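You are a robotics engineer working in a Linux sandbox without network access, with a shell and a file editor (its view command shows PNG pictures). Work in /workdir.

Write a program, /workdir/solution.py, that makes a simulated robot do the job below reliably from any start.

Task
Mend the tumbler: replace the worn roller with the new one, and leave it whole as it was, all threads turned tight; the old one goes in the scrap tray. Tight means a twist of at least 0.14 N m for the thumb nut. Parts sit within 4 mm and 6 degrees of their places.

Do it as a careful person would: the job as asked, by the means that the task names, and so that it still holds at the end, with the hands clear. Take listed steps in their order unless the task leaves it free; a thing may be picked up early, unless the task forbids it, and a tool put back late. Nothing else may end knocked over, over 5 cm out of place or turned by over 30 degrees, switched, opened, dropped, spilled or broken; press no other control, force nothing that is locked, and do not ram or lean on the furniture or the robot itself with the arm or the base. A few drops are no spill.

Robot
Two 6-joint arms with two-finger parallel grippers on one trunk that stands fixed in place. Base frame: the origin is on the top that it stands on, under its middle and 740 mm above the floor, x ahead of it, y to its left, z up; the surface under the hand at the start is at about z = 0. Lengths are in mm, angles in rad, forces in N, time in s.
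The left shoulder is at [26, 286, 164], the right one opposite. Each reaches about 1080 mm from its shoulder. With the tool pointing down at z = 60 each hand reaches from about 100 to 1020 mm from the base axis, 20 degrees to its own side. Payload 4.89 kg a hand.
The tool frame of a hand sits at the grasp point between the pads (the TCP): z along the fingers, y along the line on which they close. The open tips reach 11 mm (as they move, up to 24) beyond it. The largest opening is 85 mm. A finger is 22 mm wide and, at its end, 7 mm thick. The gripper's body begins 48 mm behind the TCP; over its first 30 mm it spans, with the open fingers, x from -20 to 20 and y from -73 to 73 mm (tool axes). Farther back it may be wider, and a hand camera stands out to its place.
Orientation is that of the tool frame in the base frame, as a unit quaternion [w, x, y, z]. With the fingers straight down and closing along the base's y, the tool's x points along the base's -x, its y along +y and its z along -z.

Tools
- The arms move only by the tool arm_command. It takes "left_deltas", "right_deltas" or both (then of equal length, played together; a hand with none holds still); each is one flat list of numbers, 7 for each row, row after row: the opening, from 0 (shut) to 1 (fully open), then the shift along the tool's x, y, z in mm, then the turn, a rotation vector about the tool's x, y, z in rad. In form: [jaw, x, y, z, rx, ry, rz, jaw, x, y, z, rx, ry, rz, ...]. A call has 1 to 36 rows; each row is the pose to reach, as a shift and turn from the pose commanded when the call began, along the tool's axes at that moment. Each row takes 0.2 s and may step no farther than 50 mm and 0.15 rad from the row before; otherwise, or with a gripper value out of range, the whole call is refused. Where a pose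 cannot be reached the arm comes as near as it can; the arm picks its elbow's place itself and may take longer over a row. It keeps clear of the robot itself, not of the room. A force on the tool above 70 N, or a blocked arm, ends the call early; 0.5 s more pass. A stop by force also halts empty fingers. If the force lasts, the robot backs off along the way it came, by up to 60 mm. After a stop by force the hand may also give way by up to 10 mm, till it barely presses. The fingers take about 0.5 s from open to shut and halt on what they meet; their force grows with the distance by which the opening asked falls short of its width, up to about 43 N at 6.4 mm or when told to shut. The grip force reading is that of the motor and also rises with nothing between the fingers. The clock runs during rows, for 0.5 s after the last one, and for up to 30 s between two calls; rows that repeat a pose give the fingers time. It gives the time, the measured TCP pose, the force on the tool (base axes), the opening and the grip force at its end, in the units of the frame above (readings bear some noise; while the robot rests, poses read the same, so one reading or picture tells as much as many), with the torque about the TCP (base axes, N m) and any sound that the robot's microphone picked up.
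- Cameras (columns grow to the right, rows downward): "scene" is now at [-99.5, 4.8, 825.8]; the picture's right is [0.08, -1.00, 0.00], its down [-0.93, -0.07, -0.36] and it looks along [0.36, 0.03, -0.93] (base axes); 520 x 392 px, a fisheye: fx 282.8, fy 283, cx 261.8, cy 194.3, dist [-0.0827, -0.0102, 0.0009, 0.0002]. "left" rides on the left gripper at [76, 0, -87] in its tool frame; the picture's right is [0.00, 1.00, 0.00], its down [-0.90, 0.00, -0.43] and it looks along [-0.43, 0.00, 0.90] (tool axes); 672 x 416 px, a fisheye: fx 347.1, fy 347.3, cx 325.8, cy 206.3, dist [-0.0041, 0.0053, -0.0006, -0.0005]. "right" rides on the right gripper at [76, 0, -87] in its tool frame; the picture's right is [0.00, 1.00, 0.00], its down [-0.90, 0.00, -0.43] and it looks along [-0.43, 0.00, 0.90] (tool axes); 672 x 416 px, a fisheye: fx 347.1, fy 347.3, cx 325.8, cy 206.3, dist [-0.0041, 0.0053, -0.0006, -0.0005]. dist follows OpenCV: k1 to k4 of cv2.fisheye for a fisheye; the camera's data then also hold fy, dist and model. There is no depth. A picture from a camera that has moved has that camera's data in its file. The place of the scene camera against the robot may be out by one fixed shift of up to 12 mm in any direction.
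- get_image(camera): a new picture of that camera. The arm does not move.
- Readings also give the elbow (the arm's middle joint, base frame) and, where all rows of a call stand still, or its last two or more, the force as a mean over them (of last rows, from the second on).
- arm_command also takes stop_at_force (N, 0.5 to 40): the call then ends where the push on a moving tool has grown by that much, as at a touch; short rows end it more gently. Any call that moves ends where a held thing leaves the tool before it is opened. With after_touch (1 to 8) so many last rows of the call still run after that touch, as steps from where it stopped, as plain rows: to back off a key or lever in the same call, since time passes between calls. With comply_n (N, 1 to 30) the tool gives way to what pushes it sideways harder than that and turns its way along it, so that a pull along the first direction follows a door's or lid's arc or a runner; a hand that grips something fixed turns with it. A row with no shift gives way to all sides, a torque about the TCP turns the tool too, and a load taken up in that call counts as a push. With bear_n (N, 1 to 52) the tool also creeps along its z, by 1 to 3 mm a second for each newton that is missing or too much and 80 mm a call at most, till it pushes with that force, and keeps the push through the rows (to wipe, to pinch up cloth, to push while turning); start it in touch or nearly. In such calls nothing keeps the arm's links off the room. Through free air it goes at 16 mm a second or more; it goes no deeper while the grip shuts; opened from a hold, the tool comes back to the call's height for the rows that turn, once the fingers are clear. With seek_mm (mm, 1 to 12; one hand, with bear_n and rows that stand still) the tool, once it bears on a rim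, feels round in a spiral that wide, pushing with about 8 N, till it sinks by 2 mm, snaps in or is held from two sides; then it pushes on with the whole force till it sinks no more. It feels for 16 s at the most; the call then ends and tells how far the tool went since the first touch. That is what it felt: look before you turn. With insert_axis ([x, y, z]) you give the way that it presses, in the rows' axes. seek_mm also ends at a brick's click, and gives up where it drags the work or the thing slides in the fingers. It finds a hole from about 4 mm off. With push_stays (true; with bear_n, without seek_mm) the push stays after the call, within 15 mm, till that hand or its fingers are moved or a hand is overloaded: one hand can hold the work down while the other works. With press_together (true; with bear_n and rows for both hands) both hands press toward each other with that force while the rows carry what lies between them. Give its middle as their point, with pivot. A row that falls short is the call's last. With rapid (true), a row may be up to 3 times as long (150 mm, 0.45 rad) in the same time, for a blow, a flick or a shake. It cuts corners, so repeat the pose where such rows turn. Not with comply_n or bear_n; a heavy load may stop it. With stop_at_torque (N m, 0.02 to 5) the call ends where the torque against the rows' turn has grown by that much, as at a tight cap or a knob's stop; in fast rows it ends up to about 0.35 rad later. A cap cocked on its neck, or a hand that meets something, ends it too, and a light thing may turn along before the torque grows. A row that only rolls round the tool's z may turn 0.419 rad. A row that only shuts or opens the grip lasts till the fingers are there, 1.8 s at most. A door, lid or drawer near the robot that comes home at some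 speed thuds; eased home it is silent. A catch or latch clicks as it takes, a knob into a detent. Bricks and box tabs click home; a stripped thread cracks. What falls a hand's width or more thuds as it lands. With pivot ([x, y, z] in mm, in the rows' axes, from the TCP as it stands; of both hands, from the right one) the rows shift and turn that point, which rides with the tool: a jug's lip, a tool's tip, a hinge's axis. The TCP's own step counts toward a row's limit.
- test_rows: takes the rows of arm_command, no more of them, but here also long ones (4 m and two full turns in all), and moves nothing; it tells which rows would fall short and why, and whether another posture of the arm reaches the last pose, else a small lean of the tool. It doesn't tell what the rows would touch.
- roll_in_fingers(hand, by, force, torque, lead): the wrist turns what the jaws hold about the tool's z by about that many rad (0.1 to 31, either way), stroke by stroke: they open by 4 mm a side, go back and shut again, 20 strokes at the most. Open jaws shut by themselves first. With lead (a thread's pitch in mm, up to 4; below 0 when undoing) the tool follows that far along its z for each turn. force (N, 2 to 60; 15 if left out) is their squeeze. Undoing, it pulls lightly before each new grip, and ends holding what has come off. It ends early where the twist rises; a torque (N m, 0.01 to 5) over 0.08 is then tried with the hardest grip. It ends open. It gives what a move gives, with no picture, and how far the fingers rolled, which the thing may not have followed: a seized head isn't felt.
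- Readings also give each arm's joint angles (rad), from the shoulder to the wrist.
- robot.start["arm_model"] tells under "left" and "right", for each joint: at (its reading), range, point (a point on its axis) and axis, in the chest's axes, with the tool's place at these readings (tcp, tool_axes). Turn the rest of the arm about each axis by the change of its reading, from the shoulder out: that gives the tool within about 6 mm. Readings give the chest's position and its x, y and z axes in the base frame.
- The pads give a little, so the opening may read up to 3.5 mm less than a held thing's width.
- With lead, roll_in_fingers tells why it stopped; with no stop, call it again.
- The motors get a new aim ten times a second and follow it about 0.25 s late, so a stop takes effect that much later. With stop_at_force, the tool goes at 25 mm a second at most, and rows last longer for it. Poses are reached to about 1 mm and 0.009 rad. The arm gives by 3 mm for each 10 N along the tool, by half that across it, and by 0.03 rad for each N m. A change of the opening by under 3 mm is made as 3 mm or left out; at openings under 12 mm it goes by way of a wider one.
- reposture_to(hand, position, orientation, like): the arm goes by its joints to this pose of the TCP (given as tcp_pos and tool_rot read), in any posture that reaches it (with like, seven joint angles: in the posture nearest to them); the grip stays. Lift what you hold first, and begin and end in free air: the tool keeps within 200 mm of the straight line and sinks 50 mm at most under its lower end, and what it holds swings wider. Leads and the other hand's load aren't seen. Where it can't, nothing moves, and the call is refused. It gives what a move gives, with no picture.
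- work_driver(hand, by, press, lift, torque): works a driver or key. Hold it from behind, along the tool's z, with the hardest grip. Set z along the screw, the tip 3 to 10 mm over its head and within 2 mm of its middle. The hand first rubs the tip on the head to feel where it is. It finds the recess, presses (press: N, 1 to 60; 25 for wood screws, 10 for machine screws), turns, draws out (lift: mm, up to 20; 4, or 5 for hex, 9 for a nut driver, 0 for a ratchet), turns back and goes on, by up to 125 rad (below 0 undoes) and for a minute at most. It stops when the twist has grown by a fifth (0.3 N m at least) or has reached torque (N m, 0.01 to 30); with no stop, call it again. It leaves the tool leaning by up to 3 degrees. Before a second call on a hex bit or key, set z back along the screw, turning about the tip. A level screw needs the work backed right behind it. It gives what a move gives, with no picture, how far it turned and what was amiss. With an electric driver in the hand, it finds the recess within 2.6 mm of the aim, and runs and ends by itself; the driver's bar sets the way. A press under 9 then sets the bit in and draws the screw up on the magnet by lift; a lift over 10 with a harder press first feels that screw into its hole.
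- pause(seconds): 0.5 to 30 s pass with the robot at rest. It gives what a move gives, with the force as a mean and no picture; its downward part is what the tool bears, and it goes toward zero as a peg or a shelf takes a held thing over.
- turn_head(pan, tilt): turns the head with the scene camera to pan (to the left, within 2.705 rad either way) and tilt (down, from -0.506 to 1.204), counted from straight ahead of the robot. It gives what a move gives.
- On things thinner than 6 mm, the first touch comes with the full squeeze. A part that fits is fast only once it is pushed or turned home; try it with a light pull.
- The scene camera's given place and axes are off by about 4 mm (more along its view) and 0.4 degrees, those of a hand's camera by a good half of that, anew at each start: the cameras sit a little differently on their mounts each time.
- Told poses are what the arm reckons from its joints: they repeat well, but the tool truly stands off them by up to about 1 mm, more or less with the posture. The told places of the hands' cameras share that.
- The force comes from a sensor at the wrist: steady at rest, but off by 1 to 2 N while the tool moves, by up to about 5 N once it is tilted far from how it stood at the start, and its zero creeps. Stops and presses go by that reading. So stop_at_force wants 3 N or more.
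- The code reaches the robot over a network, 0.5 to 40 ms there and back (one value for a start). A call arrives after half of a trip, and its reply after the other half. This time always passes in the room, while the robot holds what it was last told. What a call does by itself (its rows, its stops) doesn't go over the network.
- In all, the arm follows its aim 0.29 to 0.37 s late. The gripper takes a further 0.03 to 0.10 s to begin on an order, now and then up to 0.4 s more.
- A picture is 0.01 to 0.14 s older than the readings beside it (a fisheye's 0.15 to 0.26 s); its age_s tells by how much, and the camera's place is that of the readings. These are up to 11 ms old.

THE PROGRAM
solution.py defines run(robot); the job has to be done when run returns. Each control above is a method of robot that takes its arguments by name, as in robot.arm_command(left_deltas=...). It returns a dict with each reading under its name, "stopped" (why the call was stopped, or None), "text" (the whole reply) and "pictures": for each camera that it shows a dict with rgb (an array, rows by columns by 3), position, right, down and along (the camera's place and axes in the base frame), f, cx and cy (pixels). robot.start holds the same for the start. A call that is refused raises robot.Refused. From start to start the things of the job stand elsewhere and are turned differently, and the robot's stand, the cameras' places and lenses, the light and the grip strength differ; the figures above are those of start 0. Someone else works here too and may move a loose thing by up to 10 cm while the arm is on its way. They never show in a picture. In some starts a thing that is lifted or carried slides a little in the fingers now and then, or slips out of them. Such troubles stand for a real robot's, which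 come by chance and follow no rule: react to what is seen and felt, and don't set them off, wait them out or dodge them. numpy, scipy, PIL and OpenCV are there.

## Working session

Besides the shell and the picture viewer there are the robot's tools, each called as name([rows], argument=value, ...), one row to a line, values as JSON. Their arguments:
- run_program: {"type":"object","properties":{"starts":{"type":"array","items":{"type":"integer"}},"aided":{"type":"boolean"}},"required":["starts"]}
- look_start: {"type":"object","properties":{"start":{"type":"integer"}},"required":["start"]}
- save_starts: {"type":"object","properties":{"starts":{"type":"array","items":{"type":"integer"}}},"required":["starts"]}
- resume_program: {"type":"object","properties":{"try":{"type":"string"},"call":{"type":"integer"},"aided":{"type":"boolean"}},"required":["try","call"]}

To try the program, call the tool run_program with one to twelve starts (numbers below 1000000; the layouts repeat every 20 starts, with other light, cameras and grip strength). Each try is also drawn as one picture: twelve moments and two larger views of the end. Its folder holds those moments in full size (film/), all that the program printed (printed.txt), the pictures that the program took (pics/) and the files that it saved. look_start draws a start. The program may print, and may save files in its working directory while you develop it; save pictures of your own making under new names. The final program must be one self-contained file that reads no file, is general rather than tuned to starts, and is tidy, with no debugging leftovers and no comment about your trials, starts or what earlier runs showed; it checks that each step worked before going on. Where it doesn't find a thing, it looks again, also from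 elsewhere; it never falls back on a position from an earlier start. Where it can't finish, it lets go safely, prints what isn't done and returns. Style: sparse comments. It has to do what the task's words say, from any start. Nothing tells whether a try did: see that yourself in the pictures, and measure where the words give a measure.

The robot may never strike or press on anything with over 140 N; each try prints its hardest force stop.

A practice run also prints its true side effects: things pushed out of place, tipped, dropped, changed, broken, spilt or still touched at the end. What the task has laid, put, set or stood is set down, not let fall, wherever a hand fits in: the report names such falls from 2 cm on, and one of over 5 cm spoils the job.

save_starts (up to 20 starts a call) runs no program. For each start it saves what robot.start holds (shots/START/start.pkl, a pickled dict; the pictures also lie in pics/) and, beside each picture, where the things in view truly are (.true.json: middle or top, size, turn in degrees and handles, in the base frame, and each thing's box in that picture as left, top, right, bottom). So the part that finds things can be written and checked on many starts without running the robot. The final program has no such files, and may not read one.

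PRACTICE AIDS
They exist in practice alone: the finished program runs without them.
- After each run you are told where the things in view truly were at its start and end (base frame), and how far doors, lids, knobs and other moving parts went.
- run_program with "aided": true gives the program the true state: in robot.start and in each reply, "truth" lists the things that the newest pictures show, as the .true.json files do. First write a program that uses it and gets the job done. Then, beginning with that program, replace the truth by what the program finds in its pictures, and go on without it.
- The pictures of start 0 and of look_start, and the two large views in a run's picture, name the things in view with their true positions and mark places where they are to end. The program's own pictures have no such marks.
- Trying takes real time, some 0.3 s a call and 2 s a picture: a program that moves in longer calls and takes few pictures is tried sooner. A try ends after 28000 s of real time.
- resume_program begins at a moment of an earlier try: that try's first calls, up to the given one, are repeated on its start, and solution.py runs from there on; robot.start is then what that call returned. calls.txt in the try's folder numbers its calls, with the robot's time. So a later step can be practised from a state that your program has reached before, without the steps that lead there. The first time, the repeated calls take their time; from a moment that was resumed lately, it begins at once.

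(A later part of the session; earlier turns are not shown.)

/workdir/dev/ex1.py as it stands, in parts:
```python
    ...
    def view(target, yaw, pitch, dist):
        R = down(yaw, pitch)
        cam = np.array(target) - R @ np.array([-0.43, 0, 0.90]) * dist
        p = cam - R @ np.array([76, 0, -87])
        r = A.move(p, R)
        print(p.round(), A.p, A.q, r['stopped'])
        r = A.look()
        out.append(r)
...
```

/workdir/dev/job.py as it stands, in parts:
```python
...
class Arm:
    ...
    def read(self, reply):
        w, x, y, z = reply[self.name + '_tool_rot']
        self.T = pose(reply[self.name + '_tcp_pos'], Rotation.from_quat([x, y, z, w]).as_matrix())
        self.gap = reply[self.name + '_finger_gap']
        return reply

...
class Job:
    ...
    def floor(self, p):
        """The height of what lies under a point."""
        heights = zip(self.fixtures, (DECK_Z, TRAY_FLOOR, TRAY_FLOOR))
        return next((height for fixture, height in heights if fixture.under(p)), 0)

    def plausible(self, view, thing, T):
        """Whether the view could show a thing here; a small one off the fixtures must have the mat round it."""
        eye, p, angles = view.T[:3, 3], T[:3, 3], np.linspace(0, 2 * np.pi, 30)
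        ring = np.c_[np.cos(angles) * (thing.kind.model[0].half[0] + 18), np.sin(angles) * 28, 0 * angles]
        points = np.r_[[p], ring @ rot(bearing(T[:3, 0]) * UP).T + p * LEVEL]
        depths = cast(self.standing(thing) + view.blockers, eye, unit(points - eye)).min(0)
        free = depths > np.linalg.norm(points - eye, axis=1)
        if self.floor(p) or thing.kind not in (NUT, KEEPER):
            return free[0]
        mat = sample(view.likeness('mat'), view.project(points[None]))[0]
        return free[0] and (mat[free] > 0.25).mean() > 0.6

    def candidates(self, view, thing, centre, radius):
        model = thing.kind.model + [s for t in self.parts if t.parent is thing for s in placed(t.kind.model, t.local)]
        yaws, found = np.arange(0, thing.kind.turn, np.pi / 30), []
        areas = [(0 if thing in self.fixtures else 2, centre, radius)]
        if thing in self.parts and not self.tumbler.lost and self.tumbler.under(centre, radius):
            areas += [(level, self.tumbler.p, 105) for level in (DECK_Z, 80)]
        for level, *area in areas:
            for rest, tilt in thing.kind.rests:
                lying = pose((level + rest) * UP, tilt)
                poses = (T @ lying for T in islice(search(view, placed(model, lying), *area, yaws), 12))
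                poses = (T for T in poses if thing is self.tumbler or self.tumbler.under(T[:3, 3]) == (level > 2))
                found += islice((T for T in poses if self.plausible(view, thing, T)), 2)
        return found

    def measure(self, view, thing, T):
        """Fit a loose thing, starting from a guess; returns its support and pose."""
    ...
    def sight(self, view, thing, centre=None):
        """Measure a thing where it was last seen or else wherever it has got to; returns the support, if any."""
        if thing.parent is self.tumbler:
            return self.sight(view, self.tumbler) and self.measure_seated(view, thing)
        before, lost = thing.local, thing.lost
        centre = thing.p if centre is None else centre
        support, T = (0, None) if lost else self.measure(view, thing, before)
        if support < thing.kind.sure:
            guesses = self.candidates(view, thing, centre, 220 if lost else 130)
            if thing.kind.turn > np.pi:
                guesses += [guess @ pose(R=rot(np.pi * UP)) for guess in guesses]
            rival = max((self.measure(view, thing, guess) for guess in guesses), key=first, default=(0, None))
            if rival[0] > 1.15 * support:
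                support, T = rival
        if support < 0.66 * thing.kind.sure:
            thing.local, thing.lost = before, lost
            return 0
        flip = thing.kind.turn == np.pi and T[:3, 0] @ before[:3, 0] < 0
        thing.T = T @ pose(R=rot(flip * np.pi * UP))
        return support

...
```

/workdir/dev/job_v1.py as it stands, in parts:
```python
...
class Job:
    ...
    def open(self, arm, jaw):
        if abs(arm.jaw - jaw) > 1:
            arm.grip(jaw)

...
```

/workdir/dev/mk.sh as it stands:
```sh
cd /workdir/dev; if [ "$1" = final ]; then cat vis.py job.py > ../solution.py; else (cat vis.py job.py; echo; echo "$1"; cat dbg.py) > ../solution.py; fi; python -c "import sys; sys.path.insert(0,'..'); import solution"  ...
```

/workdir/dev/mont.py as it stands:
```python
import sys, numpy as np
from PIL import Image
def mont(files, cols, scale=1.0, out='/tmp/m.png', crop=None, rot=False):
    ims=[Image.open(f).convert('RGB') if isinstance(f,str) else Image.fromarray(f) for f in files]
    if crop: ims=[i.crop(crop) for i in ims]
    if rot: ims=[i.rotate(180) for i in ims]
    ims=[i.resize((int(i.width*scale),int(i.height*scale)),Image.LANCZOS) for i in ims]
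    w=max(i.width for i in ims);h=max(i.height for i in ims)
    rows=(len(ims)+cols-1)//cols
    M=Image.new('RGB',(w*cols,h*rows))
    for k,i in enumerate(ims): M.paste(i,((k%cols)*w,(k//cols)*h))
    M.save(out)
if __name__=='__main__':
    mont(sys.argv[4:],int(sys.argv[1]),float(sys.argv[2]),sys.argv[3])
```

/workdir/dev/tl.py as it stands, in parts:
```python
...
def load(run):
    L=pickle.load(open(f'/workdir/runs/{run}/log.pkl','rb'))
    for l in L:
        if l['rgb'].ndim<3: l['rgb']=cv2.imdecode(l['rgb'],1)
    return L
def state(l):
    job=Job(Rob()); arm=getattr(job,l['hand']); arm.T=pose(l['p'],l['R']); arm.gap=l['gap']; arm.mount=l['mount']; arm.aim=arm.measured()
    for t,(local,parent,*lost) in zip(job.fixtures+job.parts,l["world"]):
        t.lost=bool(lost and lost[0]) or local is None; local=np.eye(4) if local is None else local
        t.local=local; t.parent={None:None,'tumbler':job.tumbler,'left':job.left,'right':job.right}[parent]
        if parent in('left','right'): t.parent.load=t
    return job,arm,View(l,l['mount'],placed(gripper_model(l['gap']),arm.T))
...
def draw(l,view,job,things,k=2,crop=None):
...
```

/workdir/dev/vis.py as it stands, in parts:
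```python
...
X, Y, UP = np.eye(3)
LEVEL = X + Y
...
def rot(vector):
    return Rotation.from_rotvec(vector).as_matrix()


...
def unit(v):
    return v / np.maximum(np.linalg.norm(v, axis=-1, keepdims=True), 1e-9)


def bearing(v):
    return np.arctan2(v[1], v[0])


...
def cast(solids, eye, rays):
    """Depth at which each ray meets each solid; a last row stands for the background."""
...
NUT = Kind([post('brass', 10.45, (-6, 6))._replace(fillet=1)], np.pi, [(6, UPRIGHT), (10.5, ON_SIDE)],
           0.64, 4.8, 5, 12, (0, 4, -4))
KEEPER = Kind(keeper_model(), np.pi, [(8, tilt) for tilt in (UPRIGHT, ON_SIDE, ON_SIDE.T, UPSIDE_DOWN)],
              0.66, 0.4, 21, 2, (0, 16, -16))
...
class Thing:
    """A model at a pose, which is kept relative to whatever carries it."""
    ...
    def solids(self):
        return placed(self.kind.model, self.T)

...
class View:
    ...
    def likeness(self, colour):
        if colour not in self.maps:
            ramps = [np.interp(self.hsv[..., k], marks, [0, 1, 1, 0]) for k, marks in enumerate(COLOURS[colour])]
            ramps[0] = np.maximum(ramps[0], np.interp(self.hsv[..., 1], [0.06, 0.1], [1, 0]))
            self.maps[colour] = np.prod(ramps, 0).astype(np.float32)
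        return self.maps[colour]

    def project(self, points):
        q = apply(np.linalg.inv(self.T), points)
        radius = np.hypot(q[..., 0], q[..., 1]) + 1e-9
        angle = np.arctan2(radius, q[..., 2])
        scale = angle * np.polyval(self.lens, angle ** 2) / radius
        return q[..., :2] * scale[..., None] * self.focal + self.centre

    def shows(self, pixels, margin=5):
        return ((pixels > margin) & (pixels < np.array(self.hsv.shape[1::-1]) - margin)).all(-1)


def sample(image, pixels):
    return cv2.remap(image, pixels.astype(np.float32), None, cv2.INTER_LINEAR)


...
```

```bash
cd /workdir/dev; cat dbg.py; cat tl.py; cat t12.py; cat short.sh
```

```text
# ======== development hooks
import sys, pickle, time, traceback, random
np.set_printoptions(suppress=True, linewidth=250, precision=1)
LOG, CUR, STATE = [], {}, {}
DROP = globals().get('DROP_RATE', 0)
def _hook(cls, name, before=None, after=None):
    f = getattr(cls, name)
    def g(self, *a, **k):
        if before: before(self, *a, **k)
        r = f(self, *a, **k)
        if after: after(r, self, *a, **k)
        return r
    g.__name__ = name
    setattr(cls, name, g)
_TN = {'tumbler': 'rock tumbler base', 'barrel': 'tumbler barrel', 'keeper': 'bearing keeper', 'parts tray': 'steel parts tray'}
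def _err(t):
    c = [x for x in CUR.get('truth') or [] if x['name'] == _TN.get(t.name, t.name) and 'centre' in x]
    if not c: return ''
    p = apply(t.T, [5, 0, 51] if t.name == 'tumbler' else [5, 0, 0] if 'roller' in t.name else [0, 0, 7] if t.name == 'parts tray' else [0, 0, 14] if 'tray' in t.name else [0, 0, 0])
    x = min(c, key=lambda x: np.linalg.norm(x['centre'] - p))
    dy = np.degrees(wrap(t.yaw - np.radians(x['yaw'] + 90 * (t.name in ('keeper', 'parts tray'))), t.kind.turn))
    return 'err %s %.0f tilt %.0f/%s' % (p - x['centre'], 0 if t.kind is NUT else dy, np.degrees(np.arccos(np.clip(t.T[2, 2], -1, 1))), x.get('tilt'))
def _read(r, self, reply):
    CUR['t'] = reply['t']
    lines = [l[:150] for l in reply['text'].split('\n') if l and not l.startswith(('left_', 'right_', 'chest', 'head', 't:', 'stopped', 'truth', 'Picture', 'picture')) and 'joints allow' not in l]
    if reply.get('stopped') or (lines and not reply.get('pictures')):
        print('   %.0f %s %s f %s gap %.1f | %s %s' % (reply['t'], self.name[0], self.T[:3, 3], np.array(reply[self.name + '_ft_force']), self.gap, (reply['stopped'] or '')[:60].replace('stopped in ', '').replace('the force on the tool changed by as much as', 'F').replace(' hand)', ')'), lines or ''))
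_hook(Arm, 'read', after=_read)
def _look(view, self):
    r = CUR['img']; CUR['truth'] = r.get('truth'); job = STATE['job']
    LOG.append(dict(r['pictures'][self.name], rgb=cv2.imencode('.webp', r['pictures'][self.name]['rgb'], [cv2.IMWRITE_WEBP_QUALITY, 97])[1], hand=self.name, p=self.T[:3, 3], R=self.T[:3, :3], gap=self.gap, truth=r.get('truth'), mount=view.mount, tag=CUR.get('tag'), t=CUR['t'],
                    world=[(t.local, getattr(t.parent, 'name', None), t.lost) for t in job.fixtures + job.parts]))
_hook(Arm, 'look', after=_look)
_fit = fit
def fit(views, slacks, *a, **k):
    r = _fit(views, slacks, *a, **k); CUR.setdefault('q', []).append(round(float(r[0]), 2)); return r
def _q():
    q = CUR.pop('q', []); return q if len(q) < 6 else q[:2] + ['..', len(q), max(q)]
def _sight(r, self, view, thing, *a, **k):
    print('  %.0f #%d sight %s %s q %s %s %s' % (CUR['t'], len(LOG) - 1, thing.name, bool(r), _q(), thing.local[:3, 3], _err(thing)))
_hook(Job, 'sight', after=_sight)
_hook(Job, 'refine', after=lambda r, s, v, t, *a: t.parent in s.arms and print('  hold', t.name, _q(), t.local[:3, 3], 'pitch %.1f' % np.degrees(t.parent.level()), _err(t)))
_hook(Job, 'approach', after=lambda a, s, t, *o: print('  #%d around' % (len(LOG) - 1), t.name, a.name, _q(), 'yaw %.2f' % a.aim[3], np.array(a.grasp), _err(t)))
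_hook(Job, 'take', after=lambda a, s, t, **o: print('  took', t.local[:3, 3], 'gap', a.gap))
_hook(Job, 'calibrate', after=lambda r, s, a: print('calibrated', a.name, _q(), a.mount[:3, 3], _err(s.tumbler)))
def _next(r, s):
    if r: CUR['tag'] = r[0][0].__name__ + ' ' + r[0][1].name; print('%.0f == %s' % (CUR['t'], CUR['tag']))
_hook(Job, 'next_step', after=_next)
_hook(Job, 'release', before=lambda s, a, parent: print('  release at', (np.linalg.inv(parent.T) @ a.load.T)[:3, 3] if parent else a.load.p))
def _go(self, *targets, **o):
    if o.get('stop_at_force') == 4 and self.load: CUR['goal'] = targets[-1] + 3 * RISE
    if o.get('rapid') and self.load and CUR.get('drops', 0) < DROP_MAX and np.linalg.norm(targets[-1][:2] - self.aim[:2]) > 40 and RNG.random() < DROP * DROP_WEIGHT.get(self.load.name, 1):
        pts = self.path(targets, 35, 0.3)[:30]; k = RNG.randrange(len(pts)); pts = pts[:k + 3]
        rows = self.rows(pts); v = rows[self.name + '_deltas']
        for i in range(k, len(pts)): v[7 * i] = (self.grasp.width + 12) / 85
        print('INJECTED drop', self.load.name, pts[k]); CUR['drops'] = CUR.get('drops', 0) + 1
        self.read(self.robot.arm_command(**rows, rapid=True)); self.aim = self.measured(); self.jaw = self.grasp.width + 12
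        self.load.attach(None, lost=True); self.load = None
        raise Setback('injected drop')
def _went(r, self, *targets, **o):
    if 'goal' in CUR and self.load and 'bear_n' in o: print('  bear', 'seek' if 'seek_mm' in o else '', (self.measured() - CUR['goal']) * [1, 1, 1, 57, 57])
_hook(Arm, 'go', before=_go, after=_went)
DROP_MAX, DROP_WEIGHT = globals().get('DROP_MAX', 4), globals().get('DROP_WEIGHT', {})
_init, _run = Job.__init__, run
def _job(self, robot): STATE['job'] = self; _init(self, robot)
Job.__init__ = _job
def run(robot):
    global RNG
    RNG = random.Random(str(robot.start['left_tcp_pos']) + str(robot.start['pictures']['scene']['rgb'].sum()) + globals().get('SEED', ''))
    out = sys.stdout; sys.stdout = open('out.txt', 'w', buffering=1)
    class Spy:
        def __getattr__(self, n): return getattr(robot, n)
        def get_image(self, **k):
            CUR['img'] = r = robot.get_image(**k); return r
    try:
        CUR['t'] = 0; _run(Spy())
    except Exception:
        traceback.print_exc(file=sys.stdout); print('CRASH', file=out)
    finally:
        pickle.dump(LOG, open('log.pkl', 'wb'))
        sys.stdout = out
        print(*[l[:70] for l in open('out.txt').read().split('\n') if l.startswith(('Stopped', 'The tumbler', 'remove', 'install', 'tighten', 'locate', 'calibrate '))][-6:], sep='; ')
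import sys,pickle,numpy as np,cv2
sys.path.insert(0,'/workdir')
import importlib.util,types
S=sys.modules['S']=types.ModuleType('S'); exec(open('/workdir/dev/vis.py').read()+open('/workdir/dev/job.py').read(),S.__dict__)
globals().update({k:v for k,v in S.__dict__.items() if not k.startswith('__')})
from mont import mont
np.set_printoptions(suppress=True,linewidth=200,precision=2)
START=pickle.load(open('/workdir/shots/0/start.pkl','rb'))
class Rob: start=START
def load(run):
    L=pickle.load(open(f'/workdir/runs/{run}/log.pkl','rb'))
    for l in L:
        if l['rgb'].ndim<3: l['rgb']=cv2.imdecode(l['rgb'],1)
    return L
def state(l):
    job=Job(Rob()); arm=getattr(job,l['hand']); arm.T=pose(l['p'],l['R']); arm.gap=l['gap']; arm.mount=l['mount']; arm.aim=arm.measured()
    for t,(local,parent,*lost) in zip(job.fixtures+job.parts,l["world"]):
        t.lost=bool(lost and lost[0]) or local is None; local=np.eye(4) if local is None else local
        t.local=local; t.parent={None:None,'tumbler':job.tumbler,'left':job.left,'right':job.right}[parent]
        if parent in('left','right'): t.parent.load=t
    return job,arm,View(l,l['mount'],placed(gripper_model(l['gap']),arm.T))
TN={'tumbler':'rock tumbler base','barrel':'tumbler barrel','keeper':'bearing keeper','parts tray':'steel parts tray'}
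def truth(l,t):
    c=[x for x in l['truth'] or [] if x['name']==TN.get(t.name,t.name) and 'centre' in x]
    return min(c,key=lambda x:np.linalg.norm(x['centre']-t.p)) if c else None
def draw(l,view,job,things,k=2,crop=None):
    im=cv2.resize(l['rgb'],None,fx=k,fy=k,interpolation=cv2.INTER_CUBIC)
    for t in things:
        p=visible_edges(view,t.solids(),[s for o in job.things if o is not t for s in o.solids()])[0]
        for q in view.project(p): cv2.circle(im,tuple(int(round(v)) for v in (q+.5)*k-.5),1,(255,0,255),-1)
    if crop is not None:
        c=(view.project(things[0].p)*k).astype(int); c=np.clip(c,crop,np.array(im.shape[1::-1])-crop)
        im=im[c[1]-crop:c[1]+crop,c[0]-crop:c[0]+crop]
    return im
from tl import *
import glob
from multiprocessing import Pool
print(cv2.imencode('.webp',START['pictures']['scene']['rgb'],[cv2.IMWRITE_WEBP_QUALITY,97])[1].shape)
from t11 import one
if __name__=='__main__':
    for r in sum(Pool(2).map(one,[('012_start7',12),('011_start1',9),('012_start7',24),('012_start7',25)]),[]):
        if r[3]>.3: print(r)
sed -E "s/stopped in row ([0-9]+) \((right|left) hand\): /S\1 /; s/the force on the tool changed.*/F/; s/the torque grew.*/T/; s/'size': \[[^]]*\], //; s/, 'foot_top_z.*\}//; s/ +/ /g" | cut -c1-150
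```

```bash
cd /workdir/dev; cat t11.py; cat t10.py; ls -la ../runs/013_start*/ | head -60; df -h /workdir | tail -1
```

```text
from tl import *
from multiprocessing import Pool
def one(a):
    run,i=a; l=load(run)[i]; out=[]
    job,arm,v=state(l)
    for name,kind in (('thumb nut',NUT),('keeper',KEEPER),('barrel',BARREL),('worn roller',WORN_ROLLER),('new roller',NEW_ROLLER)):
        t=Thing(name,kind); job.parts.append(t); best=(0,np.zeros(3),0)
        for T in job.candidates(v,t,l['p']*LEVEL,220):
            q,T=job.measure(v,t,T); t.lost=True
            if q>best[0]: best=(q,T[:3,3],t.upright)
        job.parts.pop(); out.append((name,run,i,*best))
    return out
if __name__=='__main__':
    A=[('012_start7',i) for i in range(8,33,1)]+[('011_start1',i) for i in range(8,15)]
    R=sum(Pool(2).map(one,A),[])
    for n in ('thumb nut','keeper','barrel','worn roller','new roller'):
        r=sorted([x for x in R if x[0]==n],key=lambda x:-x[3])
        print(n,'median %.2f'%r[len(r)//2][3],[(x[1][-1],x[2],round(float(x[3]),2),x[4].astype(int).tolist(),bool(x[5])) for x in r[:4]])
from tl import *
import sys
from multiprocessing import Pool
TRAY={22:(301,-245),23:(351,-295),27:(351,-295),29:(351,-295),31:(301,-295),0:(351,-295),1:(351,-295),12:(301,-295),17:(351,-245),3:(351,-295),6:(351,-295),7:(351,-295),19:(251,-295)}
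def one(run):
    L=load(run); out=[]
    tr={}
    for l in L:
        for x in l.get('truth') or []:
            if 'centre' in x and 'tray' in x['name']: tr[x['name']]=np.array(x['centre'])
    for i,l in list(enumerate(L))[::2]:
        if 'p' not in l or 'dist' not in l: continue
        job=Job(Rob()); v=View(l,l.get('mount',np.eye(4)),placed(gripper_model(l['gap']),pose(l['p'],l['R'])))
        for t in (job.tray,job.scrap):
            for off in (0,1):
                c=np.array(l['p'])*LEVEL+off*np.array([0,250 if t is job.tray else -250,0])
                for T in job.candidates(v,t,c,220):
                    q,T=job.measure(v,t,T); t.lost=True
                    g=tr.get(TN.get(t.name,t.name))
                    if g is None: continue
                    vis=v.shows(v.project(hull(t.solids()))).mean()
                    out.append((t.name,run,i,q,np.linalg.norm((T[:3,3]-g)[:2]),vis,np.linalg.norm((T[:3,3]-l['p'])[:2])))
    return out
if __name__=='__main__':
    R=sum(Pool(2).map(one,['005_start0','005_start12','005_start17','005_start3','008_start22','008_start27','008_start31','011_start1','012_start7','013_start19']),[])
    pickle.dump(R,open('/tmp/t10.pkl','wb'))
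    for n in ('parts tray','scrap tray'):
        A=np.array([r[3:] for r in R if r[0]==n])
        for lab,m in (('true near',(A[:,1]<8)&(A[:,3]<100)),('true far',(A[:,1]<8)&(A[:,3]>100)),('off',(A[:,1]>=8)&(A[:,1]<60)),('false',A[:,1]>=60)):
            print(n,lab,m.sum(),np.percentile(A[m,0],[0,5,50,90,99,100]) if m.any() else '')
../runs/013_start0/:
total 1528
drwxr-xr-x  2 agent agent    4096 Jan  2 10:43 .
drwxr-xr-x 40 agent agent    4096 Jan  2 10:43 ..
-rw-r--r--  1 agent agent    7418 Jan  1  1970 calls.txt
-rw-r--r--  1 agent agent 1469104 Jan  1  1970 film.png
-rw-r--r--  1 agent agent   12878 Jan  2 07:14 out.txt
-rw-r--r--  1 agent agent      63 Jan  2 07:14 printed.txt
-rw-r--r--  1 agent agent   56680 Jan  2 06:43 solution.py

../runs/013_start19/:
total 8924
drwxr-xr-x  2 agent agent    4096 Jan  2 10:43 .
drwxr-xr-x 40 agent agent    4096 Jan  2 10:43 ..
-rw-r--r--  1 agent agent    1133 Jan  1  1970 calls.txt
-rw-r--r--  1 agent agent 1476863 Jan  1  1970 film.png
-rw-r--r--  1 agent agent 7580142 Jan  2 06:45 log.pkl
-rw-r--r--  1 agent agent    1069 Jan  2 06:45 out.txt
-rw-r--r--  1 agent agent      71 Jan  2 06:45 printed.txt
-rw-r--r--  1 agent agent   56680 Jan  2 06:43 solution.py

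../runs/013_start2/:
total 1588
drwxr-xr-x  2 agent agent    4096 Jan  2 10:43 .
drwxr-xr-x 40 agent agent    4096 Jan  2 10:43 ..
-rw-r--r--  1 agent agent    7176 Jan  1  1970 calls.txt
-rw-r--r--  1 agent agent 1532852 Jan  1  1970 film.png
-rw-r--r--  1 agent agent   11962 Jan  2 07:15 out.txt
-rw-r--r--  1 agent agent      23 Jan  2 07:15 printed.txt
-rw-r--r--  1 agent agent   56680 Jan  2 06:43 solution.py

../runs/013_start7/:
total 1556
drwxr-xr-x  2 agent agent    4096 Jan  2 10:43 .
drwxr-xr-x 40 agent agent    4096 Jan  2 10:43 ..
-rw-r--r--  1 agent agent    7356 Jan  1  1970 calls.txt
-rw-r--r--  1 agent agent 1495247 Jan  1  1970 film.png
-rw-r--r--  1 agent agent   12369 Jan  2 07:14 out.txt
-rw-r--r--  1 agent agent      70 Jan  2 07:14 printed.txt
-rw-r--r--  1 agent agent   56680 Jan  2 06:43 solution.py
/dev/vda        252G  1.8G   80G   3% /
```

```bash
cd /workdir/dev; cat > t13.py <<'E'
from tl import *
from multiprocessing import Pool
def one(a):
    run,i=a; l=load(run)[i]; out=[]
    job,arm,v=state(l)
    t=Thing('keeper',KEEPER); job.parts.append(t); best=(0,np.eye(4))
    for T in job.candidates(v,t,l['p']*LEVEL,220):
        q,T=job.measure(v,t,T); t.lost=True
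        if q>best[0]: best=(q,T)
    t.T=best[1]; t.lost=False
    im=draw(l,v,job,[t],k=1)
    cv2.putText(im,'%s %d %.2f'%(run[-1],i,best[0]),(5,25),0,.8,(255,0,0),2)
    return best[0],im
if __name__=='__main__':
    A=[('012_start7',i) for i in range(8,33,1)]+[('011_start1',i) for i in range(8,15)]
    R=sorted(Pool(2).map(one,A),key=lambda r:-r[0])
    print([round(float(r[0]),2) for r in R])
    im=np.vstack([np.hstack([r[1] for r in R[k:k+2]]) for k in (0,2,4)])
    cv2.imwrite('/tmp/m.png',im[...,::-1])
E
time python t13.py
```

```text
[0.65, 0.61, 0.59, 0.49, 0.45, 0.43, 0.41, 0.36, 0.36, 0.33, 0.32, 0.32, 0.28, 0.27, 0.27, 0.27, 0.26, 0.25, 0.25, 0.24, 0.24, 0.22, 0.21, 0.2, 0.18, 0.15, 0.13, 0.12, 0.12, 0.12, 0.11, 0.04]
real	1m39.940s
user	3m11.155s
sys	0m0.566s
```

View /tmp/m.png

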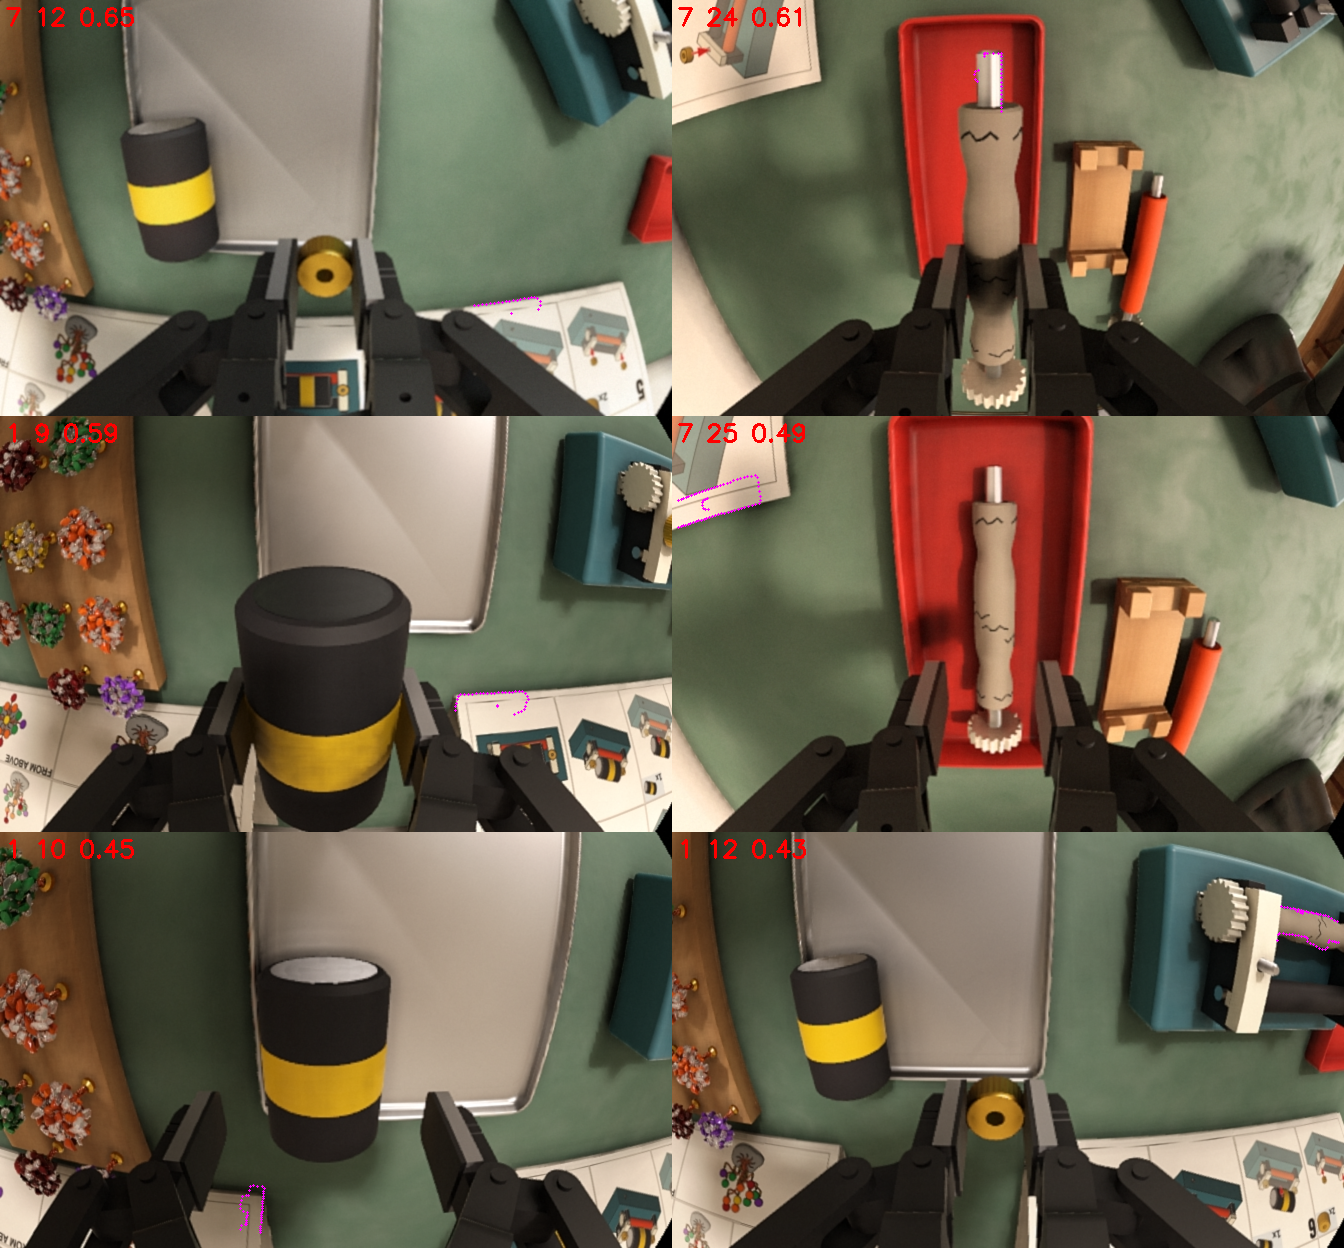

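```bash
cd /workdir/dev; python - <<'E'
s=open('job.py').read()
old=s[s.index("    def plausible("):s.index("    def candidates(")]
new='''    def plausible(self, view, thing, T):
        """Whether the view could show a thing here; a small one off the fixtures must have the mat round it."""
        eye, p, angles = view.T[:3, 3], T[:3, 3], np.linspace(0, 2 * np.pi, 30)
        ring = np.c_[np.cos(angles) * (thing.kind.model[0].half[0] + 14), np.sin(angles) * 26, 0 * angles]
        points = np.r_[[p], ring @ rot(bearing(T[:3, 0]) * UP).T + p * LEVEL]
        scene = [s for t in self.things if thing not in (t, t.parent) for s in t.solids()] + view.blockers
        pixels, depths = view.project(points), cast(scene, eye, unit(points - eye)).min(0)
        free = (depths > np.linalg.norm(points - eye, axis=1)) & view.shows(pixels)
        if not free[0] or self.floor(p) or thing.kind not in (NUT, KEEPER):
            return free[0]
        mat = sample(view.likeness('mat'), pixels[None])[0] > 0.25
        return (mat & free).sum() > max(10, 0.75 * free.sum())

'''
s=s.replace(old,new)
old='''            rival = max((self.measure(view, thing, guess) for guess in guesses), key=first, default=(0, None))
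'''
new='''            rivals = [self.measure(view, thing, guess) for guess in guesses]
            rival = max((r for r in rivals if self.plausible(view, thing, r[1])), key=first, default=(0, None))
'''
assert old in s
s=s.replace(old,new)
open('job.py','w').write(s)
s=open('t13.py').read()
s=s.replace("if q>best[0]:","if q>best[0] and job.plausible(v,t,T):")
open('t13.py','w').write(s)
E
time python t13.py
```

```text
[0.5, 0.43, 0.41, 0.36, 0.36, 0.34, 0.34, 0.33, 0.32, 0.28, 0.27, 0.27, 0.27, 0.26, 0.25, 0.25, 0.24, 0.24, 0.24, 0.22, 0.21, 0.16, 0.15, 0.14, 0.14, 0.13, 0.12, 0.12, 0.12, 0.11, 0.04, 0.0]
real	1m42.929s
user	3m17.480s
sys	0m0.515s
```

View /tmp/m.png

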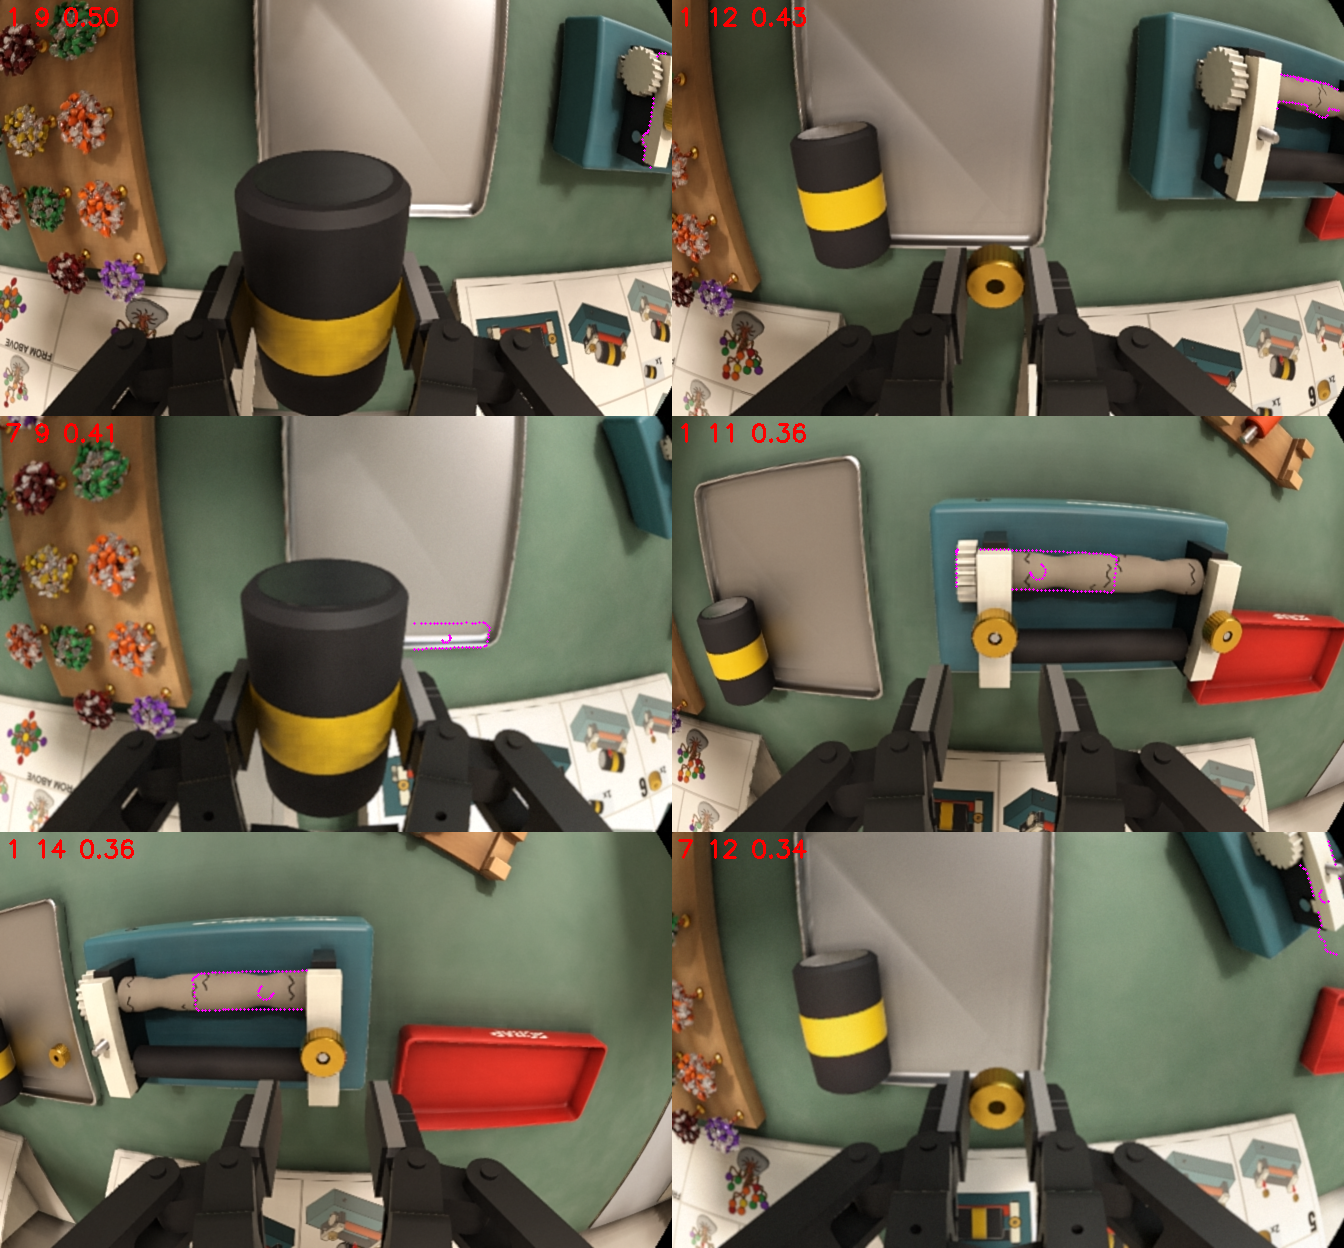

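```bash
cd /workdir/dev; sh mk.sh ""
```

```text
1191 ../solution.py
```

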